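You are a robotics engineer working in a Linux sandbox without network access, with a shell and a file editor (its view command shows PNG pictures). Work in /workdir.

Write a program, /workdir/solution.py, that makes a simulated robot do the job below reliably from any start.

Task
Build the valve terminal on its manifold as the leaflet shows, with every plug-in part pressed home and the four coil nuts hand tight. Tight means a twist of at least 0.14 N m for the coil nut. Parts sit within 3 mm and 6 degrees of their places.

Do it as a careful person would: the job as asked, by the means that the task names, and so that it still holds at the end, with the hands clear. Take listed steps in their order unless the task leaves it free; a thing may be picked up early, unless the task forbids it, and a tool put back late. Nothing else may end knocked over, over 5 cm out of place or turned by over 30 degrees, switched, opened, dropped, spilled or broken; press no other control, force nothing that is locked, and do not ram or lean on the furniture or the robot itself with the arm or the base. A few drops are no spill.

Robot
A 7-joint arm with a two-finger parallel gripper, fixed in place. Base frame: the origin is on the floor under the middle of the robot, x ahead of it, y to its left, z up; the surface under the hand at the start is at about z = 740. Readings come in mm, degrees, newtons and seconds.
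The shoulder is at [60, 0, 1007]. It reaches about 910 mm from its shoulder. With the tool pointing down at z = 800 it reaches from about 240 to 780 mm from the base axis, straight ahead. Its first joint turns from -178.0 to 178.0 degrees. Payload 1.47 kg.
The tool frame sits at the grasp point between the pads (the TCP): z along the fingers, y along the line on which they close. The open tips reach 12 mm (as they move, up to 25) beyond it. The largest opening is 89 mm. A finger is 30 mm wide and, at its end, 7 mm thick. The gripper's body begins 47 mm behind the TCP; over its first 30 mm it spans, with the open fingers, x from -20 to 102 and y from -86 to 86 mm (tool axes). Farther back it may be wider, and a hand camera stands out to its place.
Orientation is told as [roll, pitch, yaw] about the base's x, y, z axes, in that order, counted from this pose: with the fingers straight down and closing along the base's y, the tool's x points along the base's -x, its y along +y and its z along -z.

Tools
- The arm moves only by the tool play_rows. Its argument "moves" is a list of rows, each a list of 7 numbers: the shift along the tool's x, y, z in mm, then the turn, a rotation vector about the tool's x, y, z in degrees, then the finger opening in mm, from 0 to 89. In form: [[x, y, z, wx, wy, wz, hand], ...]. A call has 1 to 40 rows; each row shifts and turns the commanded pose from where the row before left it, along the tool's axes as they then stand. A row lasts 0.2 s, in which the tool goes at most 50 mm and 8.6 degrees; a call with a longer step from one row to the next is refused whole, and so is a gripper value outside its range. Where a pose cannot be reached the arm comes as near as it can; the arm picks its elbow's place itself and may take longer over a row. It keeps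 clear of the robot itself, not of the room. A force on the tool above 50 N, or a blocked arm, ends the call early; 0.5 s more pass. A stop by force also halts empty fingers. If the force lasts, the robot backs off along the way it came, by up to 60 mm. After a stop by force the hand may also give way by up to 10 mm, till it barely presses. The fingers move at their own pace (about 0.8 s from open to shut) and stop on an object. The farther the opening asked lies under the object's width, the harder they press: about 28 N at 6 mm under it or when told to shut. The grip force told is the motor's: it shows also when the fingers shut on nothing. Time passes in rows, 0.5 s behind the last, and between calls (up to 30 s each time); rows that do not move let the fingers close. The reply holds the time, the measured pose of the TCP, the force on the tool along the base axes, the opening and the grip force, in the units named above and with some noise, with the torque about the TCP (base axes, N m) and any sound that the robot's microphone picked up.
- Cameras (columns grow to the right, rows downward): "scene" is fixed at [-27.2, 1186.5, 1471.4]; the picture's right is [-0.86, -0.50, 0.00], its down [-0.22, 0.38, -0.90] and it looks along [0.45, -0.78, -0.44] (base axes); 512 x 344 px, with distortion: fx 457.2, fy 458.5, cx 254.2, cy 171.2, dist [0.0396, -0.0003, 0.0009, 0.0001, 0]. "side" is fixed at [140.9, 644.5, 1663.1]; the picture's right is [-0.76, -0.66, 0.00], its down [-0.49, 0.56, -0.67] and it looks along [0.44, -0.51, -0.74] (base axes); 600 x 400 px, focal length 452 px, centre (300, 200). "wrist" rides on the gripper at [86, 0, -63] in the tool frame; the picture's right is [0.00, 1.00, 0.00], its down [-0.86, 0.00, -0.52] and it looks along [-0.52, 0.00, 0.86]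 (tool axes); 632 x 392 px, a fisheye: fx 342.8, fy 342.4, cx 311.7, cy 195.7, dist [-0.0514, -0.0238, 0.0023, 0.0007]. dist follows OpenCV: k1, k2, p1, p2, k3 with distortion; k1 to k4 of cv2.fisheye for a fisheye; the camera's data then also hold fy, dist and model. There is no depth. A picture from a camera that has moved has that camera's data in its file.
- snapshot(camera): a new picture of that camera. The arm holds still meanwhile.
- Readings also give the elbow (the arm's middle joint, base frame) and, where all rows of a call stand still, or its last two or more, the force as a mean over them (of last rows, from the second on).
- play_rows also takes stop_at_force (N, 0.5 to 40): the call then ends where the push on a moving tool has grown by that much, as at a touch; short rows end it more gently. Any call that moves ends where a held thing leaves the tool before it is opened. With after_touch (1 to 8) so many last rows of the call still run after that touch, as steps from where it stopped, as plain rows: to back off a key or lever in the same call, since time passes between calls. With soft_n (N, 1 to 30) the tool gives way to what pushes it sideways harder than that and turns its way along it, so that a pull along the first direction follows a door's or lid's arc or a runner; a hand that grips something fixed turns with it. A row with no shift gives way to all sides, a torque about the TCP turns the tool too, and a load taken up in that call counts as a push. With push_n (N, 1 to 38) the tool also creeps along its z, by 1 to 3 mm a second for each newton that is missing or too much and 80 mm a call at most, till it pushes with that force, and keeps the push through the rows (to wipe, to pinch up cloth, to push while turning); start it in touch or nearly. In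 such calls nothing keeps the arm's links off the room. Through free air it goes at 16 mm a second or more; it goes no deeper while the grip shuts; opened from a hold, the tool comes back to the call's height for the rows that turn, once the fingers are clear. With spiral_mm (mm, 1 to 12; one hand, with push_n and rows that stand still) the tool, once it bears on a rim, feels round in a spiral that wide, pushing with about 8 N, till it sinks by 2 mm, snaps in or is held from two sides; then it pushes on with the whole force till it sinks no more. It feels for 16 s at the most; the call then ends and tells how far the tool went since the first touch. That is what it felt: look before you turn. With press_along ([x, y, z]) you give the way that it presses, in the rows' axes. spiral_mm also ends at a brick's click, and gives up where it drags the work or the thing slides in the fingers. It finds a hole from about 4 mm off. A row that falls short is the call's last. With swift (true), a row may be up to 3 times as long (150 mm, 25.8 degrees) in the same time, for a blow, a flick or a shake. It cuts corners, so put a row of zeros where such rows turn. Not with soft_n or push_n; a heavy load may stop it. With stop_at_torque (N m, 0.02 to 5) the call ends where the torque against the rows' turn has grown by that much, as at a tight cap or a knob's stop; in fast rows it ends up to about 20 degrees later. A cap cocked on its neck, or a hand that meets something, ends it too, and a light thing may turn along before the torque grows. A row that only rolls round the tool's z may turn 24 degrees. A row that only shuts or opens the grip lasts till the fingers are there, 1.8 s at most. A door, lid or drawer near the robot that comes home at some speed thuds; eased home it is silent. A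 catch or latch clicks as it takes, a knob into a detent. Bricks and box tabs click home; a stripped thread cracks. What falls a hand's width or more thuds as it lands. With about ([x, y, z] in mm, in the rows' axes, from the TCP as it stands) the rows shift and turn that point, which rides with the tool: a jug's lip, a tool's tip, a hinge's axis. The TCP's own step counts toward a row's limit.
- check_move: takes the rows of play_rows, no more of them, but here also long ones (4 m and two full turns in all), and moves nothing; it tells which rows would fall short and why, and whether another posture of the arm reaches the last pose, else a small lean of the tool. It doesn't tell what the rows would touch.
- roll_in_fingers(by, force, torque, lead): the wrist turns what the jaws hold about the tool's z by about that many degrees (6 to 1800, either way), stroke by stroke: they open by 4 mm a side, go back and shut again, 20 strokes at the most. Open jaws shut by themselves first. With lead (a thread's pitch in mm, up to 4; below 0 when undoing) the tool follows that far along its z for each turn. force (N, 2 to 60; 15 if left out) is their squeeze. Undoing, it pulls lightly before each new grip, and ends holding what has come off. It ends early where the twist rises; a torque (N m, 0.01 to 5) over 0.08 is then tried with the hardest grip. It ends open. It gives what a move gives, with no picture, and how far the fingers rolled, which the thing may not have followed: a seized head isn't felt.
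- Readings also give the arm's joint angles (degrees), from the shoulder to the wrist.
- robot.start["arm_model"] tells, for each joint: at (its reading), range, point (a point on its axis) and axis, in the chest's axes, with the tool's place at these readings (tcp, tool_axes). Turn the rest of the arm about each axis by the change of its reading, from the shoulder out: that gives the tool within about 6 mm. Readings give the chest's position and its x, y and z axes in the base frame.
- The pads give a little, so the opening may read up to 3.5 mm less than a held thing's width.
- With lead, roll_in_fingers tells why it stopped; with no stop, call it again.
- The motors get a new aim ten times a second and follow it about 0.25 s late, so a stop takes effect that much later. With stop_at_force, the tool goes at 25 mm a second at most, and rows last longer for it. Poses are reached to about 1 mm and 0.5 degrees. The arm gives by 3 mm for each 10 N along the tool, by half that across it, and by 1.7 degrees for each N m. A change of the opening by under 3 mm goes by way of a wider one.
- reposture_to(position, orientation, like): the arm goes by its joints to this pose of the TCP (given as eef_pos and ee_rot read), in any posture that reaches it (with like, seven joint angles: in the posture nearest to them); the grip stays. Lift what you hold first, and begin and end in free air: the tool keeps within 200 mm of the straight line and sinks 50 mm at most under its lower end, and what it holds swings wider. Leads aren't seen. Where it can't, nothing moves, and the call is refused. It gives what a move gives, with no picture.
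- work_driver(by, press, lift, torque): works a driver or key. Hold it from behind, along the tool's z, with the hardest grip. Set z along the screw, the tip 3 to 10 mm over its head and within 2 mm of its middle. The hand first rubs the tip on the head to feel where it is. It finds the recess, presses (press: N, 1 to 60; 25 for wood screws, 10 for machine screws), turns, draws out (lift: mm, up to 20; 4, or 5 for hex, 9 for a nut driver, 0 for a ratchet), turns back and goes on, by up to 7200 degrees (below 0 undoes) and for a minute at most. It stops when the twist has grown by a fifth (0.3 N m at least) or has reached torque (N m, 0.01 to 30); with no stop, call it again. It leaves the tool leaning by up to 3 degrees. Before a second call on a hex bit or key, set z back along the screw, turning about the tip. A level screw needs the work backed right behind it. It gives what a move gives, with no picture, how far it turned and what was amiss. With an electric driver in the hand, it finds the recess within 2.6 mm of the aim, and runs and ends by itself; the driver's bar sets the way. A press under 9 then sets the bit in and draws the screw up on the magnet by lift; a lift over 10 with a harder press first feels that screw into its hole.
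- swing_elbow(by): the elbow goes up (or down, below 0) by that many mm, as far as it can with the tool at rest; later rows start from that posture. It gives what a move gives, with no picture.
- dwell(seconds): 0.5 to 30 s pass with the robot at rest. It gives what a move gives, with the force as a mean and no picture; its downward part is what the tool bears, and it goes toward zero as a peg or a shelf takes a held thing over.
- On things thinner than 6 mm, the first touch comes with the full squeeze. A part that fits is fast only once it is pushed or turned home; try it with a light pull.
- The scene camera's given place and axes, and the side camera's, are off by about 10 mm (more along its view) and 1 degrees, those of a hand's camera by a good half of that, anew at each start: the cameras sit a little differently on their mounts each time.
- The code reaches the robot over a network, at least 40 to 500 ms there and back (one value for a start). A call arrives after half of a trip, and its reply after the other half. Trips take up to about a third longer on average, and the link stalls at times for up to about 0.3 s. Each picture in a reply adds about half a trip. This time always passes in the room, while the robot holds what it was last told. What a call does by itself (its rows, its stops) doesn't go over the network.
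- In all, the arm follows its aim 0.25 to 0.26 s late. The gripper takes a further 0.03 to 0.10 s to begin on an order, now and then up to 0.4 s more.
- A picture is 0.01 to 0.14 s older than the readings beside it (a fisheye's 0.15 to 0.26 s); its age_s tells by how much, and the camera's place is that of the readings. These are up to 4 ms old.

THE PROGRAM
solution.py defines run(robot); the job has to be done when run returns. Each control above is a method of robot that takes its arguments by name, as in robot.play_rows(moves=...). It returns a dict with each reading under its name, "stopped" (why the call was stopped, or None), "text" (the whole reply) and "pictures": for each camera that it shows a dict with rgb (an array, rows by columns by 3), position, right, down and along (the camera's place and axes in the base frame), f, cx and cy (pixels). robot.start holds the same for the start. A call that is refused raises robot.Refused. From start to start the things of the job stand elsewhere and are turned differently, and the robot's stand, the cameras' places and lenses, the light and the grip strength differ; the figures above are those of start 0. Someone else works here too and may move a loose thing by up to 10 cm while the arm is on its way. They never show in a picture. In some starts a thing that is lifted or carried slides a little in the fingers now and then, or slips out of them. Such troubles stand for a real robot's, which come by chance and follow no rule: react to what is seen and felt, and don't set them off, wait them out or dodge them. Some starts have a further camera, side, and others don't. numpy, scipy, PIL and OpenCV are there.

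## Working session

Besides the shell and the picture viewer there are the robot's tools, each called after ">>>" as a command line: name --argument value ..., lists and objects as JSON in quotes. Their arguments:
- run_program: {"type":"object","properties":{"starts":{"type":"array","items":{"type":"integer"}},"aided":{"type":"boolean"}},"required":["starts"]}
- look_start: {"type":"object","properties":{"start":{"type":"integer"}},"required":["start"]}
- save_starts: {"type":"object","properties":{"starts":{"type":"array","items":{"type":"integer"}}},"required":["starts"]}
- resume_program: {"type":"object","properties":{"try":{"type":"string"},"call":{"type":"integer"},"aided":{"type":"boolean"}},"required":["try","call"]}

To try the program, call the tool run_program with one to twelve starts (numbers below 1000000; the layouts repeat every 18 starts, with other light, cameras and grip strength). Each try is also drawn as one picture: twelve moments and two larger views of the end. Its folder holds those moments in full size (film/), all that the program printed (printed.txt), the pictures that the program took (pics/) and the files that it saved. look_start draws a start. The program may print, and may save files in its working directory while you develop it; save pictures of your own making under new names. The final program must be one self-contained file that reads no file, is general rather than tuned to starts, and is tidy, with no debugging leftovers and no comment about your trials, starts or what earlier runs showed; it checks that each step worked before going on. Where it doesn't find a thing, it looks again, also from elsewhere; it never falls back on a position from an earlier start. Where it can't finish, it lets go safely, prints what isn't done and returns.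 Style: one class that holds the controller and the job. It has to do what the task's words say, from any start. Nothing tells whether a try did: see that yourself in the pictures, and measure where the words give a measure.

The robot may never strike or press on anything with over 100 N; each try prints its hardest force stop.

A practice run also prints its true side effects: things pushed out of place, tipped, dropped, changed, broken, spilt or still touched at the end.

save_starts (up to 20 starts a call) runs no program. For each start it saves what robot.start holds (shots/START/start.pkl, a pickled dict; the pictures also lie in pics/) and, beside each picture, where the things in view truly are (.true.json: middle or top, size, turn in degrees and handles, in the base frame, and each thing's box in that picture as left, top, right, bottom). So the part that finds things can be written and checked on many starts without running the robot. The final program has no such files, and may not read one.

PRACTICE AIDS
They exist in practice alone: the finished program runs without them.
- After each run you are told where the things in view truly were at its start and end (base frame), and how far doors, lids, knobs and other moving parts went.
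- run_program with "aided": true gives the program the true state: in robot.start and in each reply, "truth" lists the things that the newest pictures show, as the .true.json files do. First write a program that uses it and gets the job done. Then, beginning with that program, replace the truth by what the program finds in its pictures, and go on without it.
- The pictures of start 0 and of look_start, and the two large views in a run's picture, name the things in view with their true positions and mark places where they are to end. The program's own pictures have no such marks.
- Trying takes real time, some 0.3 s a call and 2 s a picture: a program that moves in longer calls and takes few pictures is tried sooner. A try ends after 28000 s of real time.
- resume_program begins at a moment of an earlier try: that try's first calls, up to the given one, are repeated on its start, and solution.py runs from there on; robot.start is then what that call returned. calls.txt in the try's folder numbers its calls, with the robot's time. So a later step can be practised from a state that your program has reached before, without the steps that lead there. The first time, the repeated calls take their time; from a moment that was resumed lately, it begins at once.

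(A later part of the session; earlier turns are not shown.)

```bash
cd /workdir; grep -E "< (confirm|look_in_hand|inspect|survey|look_round|reachable)|!! build_in|> (park|drag)" runs/015_start3/log.txt | sed -n '/green valve/,$p' | cut -c1-220 | head -40; grep -A2 "< look_round" runs/015_start2/log.txt | grep -A2 " 763 " | cut -c1-200;  grep -E " 76[3-4] .*reach" runs/015_start2/log.txt | cut -c1-200; grep -E " 9[0-9][0-9] .*< (reach|confirm|look_in)" runs/015_start12/log.txt | cut -c1-200
```

```text
 132    209    < reachable_grasp green valve [193. 225.  27.] cost 1.5 lean 0 tilt 0 twist 341 w 64/82 hold [ 0.   0.  25.9] cpu 0.2
 134    219    < confirm True met 0.56 rate 52 moved [ 0.3  0.1 -0. ] ERR [ 0.5 -0.  -0.2] yaw 0.4 tilt 0/0 cpu 0.3
 141    233   !! build_in RuntimeError('it slipped out of the fingers')
 155    254   < look_round 11 missing {'nut': 1, 'silencer': 2}  cpu 1.8
 236    373   < survey 13 missing {'silencer': 1}  cpu 15.8
 237    373    < reachable_grasp green valve [87. 92. 11.] cost 13.5 lean 90 tilt 0 twist 199 w 64/82 hold [  0.  -13.9  15. ] cpu 0.2
 239    392    < confirm True met 0.88 rate 56 moved [ 0.2  0.3 -0. ] ERR [-0.   0.   0.2] yaw -177.6 tilt 90/90 cpu 0.3
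 245    403   > park 
 249    408    < look_in_hand badly False met 0.88 moved [-0.3  0.   0.4] pitch 0.1 new ERR [-0.5 -0.  -0.5] yaw -130.5 tilt 91/90 old ERR [-0.4  0.3 -0.1] yaw -130.5 tilt 90/90 cpu 0.2
 256    418    < reachable_grasp green valve [-200.  500.   11.] cost 6.8 lean 38 tilt 52 twist 190 w 64/82 hold [  0.  -15.7  27.5] cpu 0.2
 258    422    < confirm True met 0.72 rate 49 moved [-0.7  0.7 -0. ] ERR [-0.7 -0.5  0.4] yaw -177.0 tilt 90/90 cpu 0.3
 263    431   > park 
 267    439    < look_in_hand badly False met 0.78 moved [0.2 0.1 0.5] pitch -0.7 new ERR [-0.1  0.2 -0.4] yaw 0.4 tilt 0/0 old ERR [-0.   0.1  0.1] yaw 0.3 tilt 0/0 cpu 0.2
 273    448    < reachable_grasp green valve [-200.  500.   28.] cost 0.8 lean 0 tilt 0 twist 210 w 64/82 hold [ 0.   0.  25.9] cpu 0.2
 275    456    < confirm True met 0.67 rate 53 moved [-0.4  0.1 -0. ] ERR [-0.4  0.  -0. ] yaw 0.5 tilt 0/0 cpu 0.3
 283    472    < look_in_hand badly True met 0.37 moved [-1.8 -0.1 21.1] pitch 2.3 new ERR [-6.  -0.9  0.2] yaw -0.3 tilt 2/2 old ERR [-5.7  0.9 21.3] yaw -0.3 tilt 1/2 cpu 0.2
 283    472   > park 
 287    478    < look_in_hand badly True met 0.24 moved [0. 0. 0.] pitch -0.0 new ERR [-0.2 -7.   4.8] yaw -0.3 tilt 0/1 old ERR [-0.2 -7.   4.8] yaw -0.3 tilt 0/1 cpu 0.2
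 306    505    < look_round 13 missing {'silencer': 1}  cpu 1.7
 387    626   < survey 13 missing {'silencer': 1}  cpu 14.6
 388    626    < reachable_grasp green valve [-200.  506.   27.] cost 0.8 lean 0 tilt 0 twist 110 w 64/82 hold [ 0.   0.  25.9] cpu 0.2
 390    645    < confirm True met 0.77 rate 55 moved [ 0.   0.1 -0. ] ERR [-0.6  0.1 -0.2] yaw 0.2 tilt 0/0 cpu 0.4
 400    662    < look_in_hand badly False met 0.72 moved [ 0.1 -0.   0.3] pitch -0.3 new ERR [-0.4  0.6 -0.3] yaw 0.1 tilt 0/0 old ERR [-0.5  0.7  0.1] yaw 0.1 tilt 0/0 cpu 0.2
 404    668   !! build_in RuntimeError('it touched something too soon')
 404    668   > park 
 408    678    < look_in_hand badly True met 0.67 moved [-0.2 -0.   0.3] pitch -0.3 new ERR [ 0.2 -0.6 -0.9] yaw -0.4 tilt 0/0 old ERR [ 0.1 -0.5 -0.6] yaw -0.4 tilt 0/0 cpu 0.2
 428    708    < look_round 13 missing {'silencer': 1}  cpu 1.6
 509    829   < survey 13 missing {'silencer': 1}  cpu 14.7
 510    829    < reachable_grasp green valve [-200.  501.   27.] cost 0.8 lean 0 tilt 0 twist 270 w 64/82 hold [ 0.   0.  25.9] cpu 0.2
 512    848    < confirm True met 0.62 rate 55 moved [ 0.5 -0.5 -0. ] ERR [ 0.6 -0.8 -0.2] yaw -0.2 tilt 0/0 cpu 0.3
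 519    860   !! build_in RuntimeError('it slipped out of the fingers')
 533    882   < look_round 13 missing {'silencer': 1}  cpu 1.5
 614   1003   < survey 13 missing {'silencer': 1}  cpu 16.2
 615   1003    < reachable_grasp green valve [-181.  492.   27.] cost 0.8 lean 0 tilt 0 twist 264 w 64/82 hold [ 0.   0.  25.9] cpu 0.2
 617   1023    < confirm True met 0.63 rate 56 moved [ 0.4 -0.3 -0. ] ERR [-0.1 -0.6 -0.2] yaw 0.1 tilt 0/0 cpu 0.3
 628   1045    < look_in_hand badly False met 0.80 moved [ 0.  -0.1  0.3] pitch 0.2 new ERR [ 0.2  0.9 -0.4] yaw 0.2 tilt 0/0 old ERR [ 0.1  0.9 -0.1] yaw 0.2 tilt 0/0 cpu 0.2
 632   1051   !! build_in RuntimeError('it touched something too soon')
 632   1051   > park 
 637   1068    < look_in_hand badly True met 0.77 moved [-0.2  0.   3.3] pitch -0.1 new ERR [ 0.8  0.1 -0.5] yaw -0.3 tilt 0/0 old ERR [ 0.6 -0.   2.8] yaw -0.3 tilt 0/0 cpu 0.2
 658   1098    < look_round 13 missing {'silencer': 1}  cpu 1.5
 763   1552    < look_round 7 missing {}  cpu 2.1
 763   1552    !! pick RuntimeError('the fingers did not close on it')
 763   1552   !! build_in RuntimeError('the fingers did not close on it')
--
 876   1809   < look_round 6 missing {}  cpu 1.8
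 763   1552    > reachable_grasp 
 764   1552    < reachable_grasp nut [148. -82.   6.] cost 0.3 lean 0 tilt 0 twist 267 w 22/40 hold [ 0.   0.  29.4] cpu 0.1
 531    924    < reachable_grasp nut [ 196. -434.    6.] cost 5.0 lean 30 tilt 30 twist 185 w 22/40 hold [ 4.7  0.  32.1] cpu 0.2
 533    931    < confirm True met 1.00 rate 48 moved [ 0.6 -0.2 -0. ] ERR [-0.4  0.2  0.4] yaw 0.0 tilt 0/0 cpu 0.6
 543    947    < look_in_hand badly False met 0.60 moved [-0.  -0.   0.1] pitch 0.2 new ERR [ 0.2 -0.3  0.4] yaw 0.0 tilt 0/0 old ERR [ 0.2 -0.3  0.5] yaw 0.0 tilt 0/0 cpu 0.2
 550    956    < reachable_grasp nut [-180. -440.    6.] cost 0.3 lean 0 tilt 0 twist 327 w 22/40 hold [ 0.   0.  29.4] cpu 0.2
 552    966    < confirm True met 0.88 rate 51 moved [ 0.3 -0.1 -0. ] ERR [0.1 0.7 0.3] yaw 0.0 tilt 0/0 cpu 0.5
 560    981    < look_in_hand badly False met 0.71 moved [-0.2  0.  -0.1] pitch -0.0 new ERR [-0.5  0.3 -0. ] yaw 0.0 tilt 0/0 old ERR [-0.7  0.4 -0.1] yaw 0.0 tilt 0/0 cpu 0.1
 903   1653    < reachable_grasp silencer [   5. -505.    8.] cost 9.1 lean 97 tilt 8 twist 135 w 16/34 hold [22.9  0.  26. ] cpu 0.1
 905   1658    < confirm True met 0.76 rate 44 moved [ 0.2 -0.8 -0. ] ERR [-0.2 -0.5  0.2] yaw 0.0 tilt 90/90 cpu 0.4
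 926   1691    < reachable_grasp silencer [ -25. -559.    8.] cost 4.7 lean 38 tilt 53 twist 257 w 16/34 hold [-21.2   0.   49.7] cpu 0.1
 928   1698    < confirm True met 0.76 rate 46 moved [-0.5 -0.   0. ] ERR [-0.8 -0.1  0.2] yaw 0.0 tilt 90/90 cpu 0.4
 937   1715    < look_in_hand badly False met 0.77 moved [-0.3 -0.1  1.4] pitch -5.8 new ERR [ 0.4  1.3 -0.6] yaw 0.0 tilt 6/0 old ERR [-0.2  0.4  0.4] yaw 0.0 tilt 0/0 cpu 0.1
 950   1747    < reachable_grasp gauge [-119. -180.   22.] cost 10.8 lean 127 tilt 52 twist 265 w 40/58 hold [-13.4   0.   12.4] cpu 0.1
 952   1756    < confirm True met 0.77 rate 41 moved [ 0.2  0.3 -0. ]  cpu 0.4
 961   1773    < look_in_hand badly False met 0.84 moved [-0.5  0.  -0.2] pitch 0.1 new  old  cpu 0.2
 967   1781    < reachable_grasp gauge [-180. -240.   20.] cost 5.3 lean 30 tilt 60 twist 160 w 40/58 hold [-14.1   0.   46.4] cpu 0.1
 969   1788    < confirm True met 0.81 rate 45 moved [ 0.   0.3 -0. ]  cpu 0.4
 977   1803    < look_in_hand badly False met 0.64 moved [ 0.1  0.  -0. ] pitch -0.3 new  old  cpu 0.2
```

View /workdir/runs/015_start3/film.png

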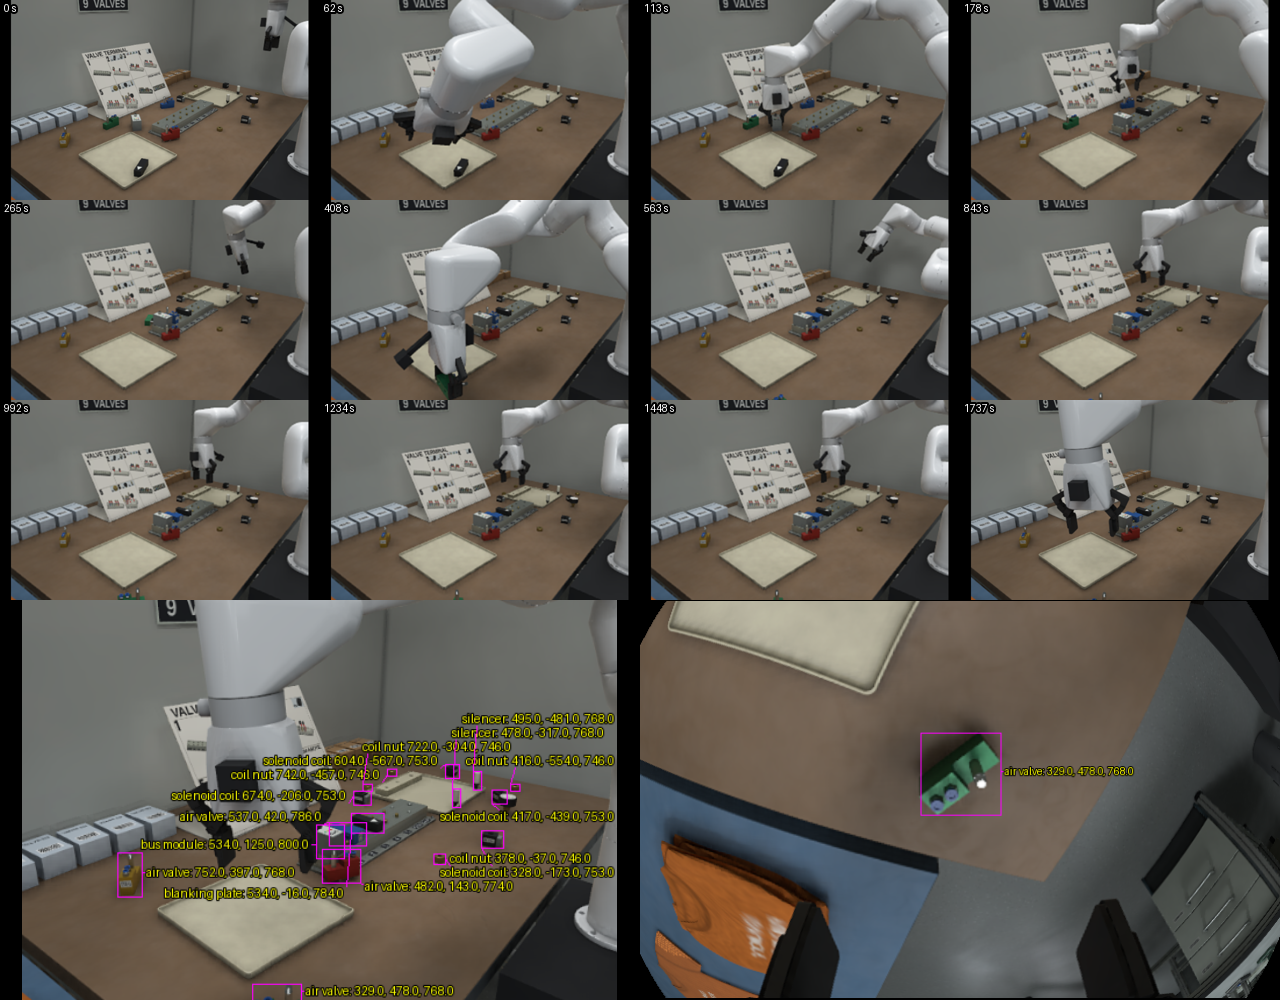

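```bash
cd /workdir && ls && wc -l core.py find.py plan.py job.py hooks.py && cat build.sh
```

```text
__pycache__
a.txt
b.txt
ba0.py
build.sh
cal0.npy
cal0b.npy
cal2.pkl
cal_all.pkl
calall.py
cam.py
col1.py
col2.py
col3.py
col4.py
collect_proto.py
cols.npy
core.py
core_old.py
data
dev.py
ex.py
find.py
find_old.py
findman_proto.py
fitman.py
fitparts.py
fix.pkl
geo.py
hooks.py
job.py
job_old.py
man_rough.pkl
mont.py
mosaic.py
od.py
pics
plan.py
plan_old.py
rp.py
runs
shots
solution.py
start0
t1.py
t10.py
t11.py
t12.py
t13.py
t14.py
t15.py
t16.py
t17.py
t18.py
t19.py
t2.py
t20.py
t21.py
t22.py
t23.py
t24.py
t3.py
t4.py
t5.py
t6.py
t7.py
t8.py
t9.py
v
  482 core.py
  226 find.py
  268 plan.py
  502 job.py
   83 hooks.py
 1561 total
#!/bin/sh
# build.sh dev [extra files] | final
cd /workdir
if [ "$1" = final ]; then cat core.py find.py plan.py job.py > solution.py; else shift; cat core.py find.py plan.py job.py hooks.py "$@" > solution.py; fi
python3 -m py_compile solution.py
```

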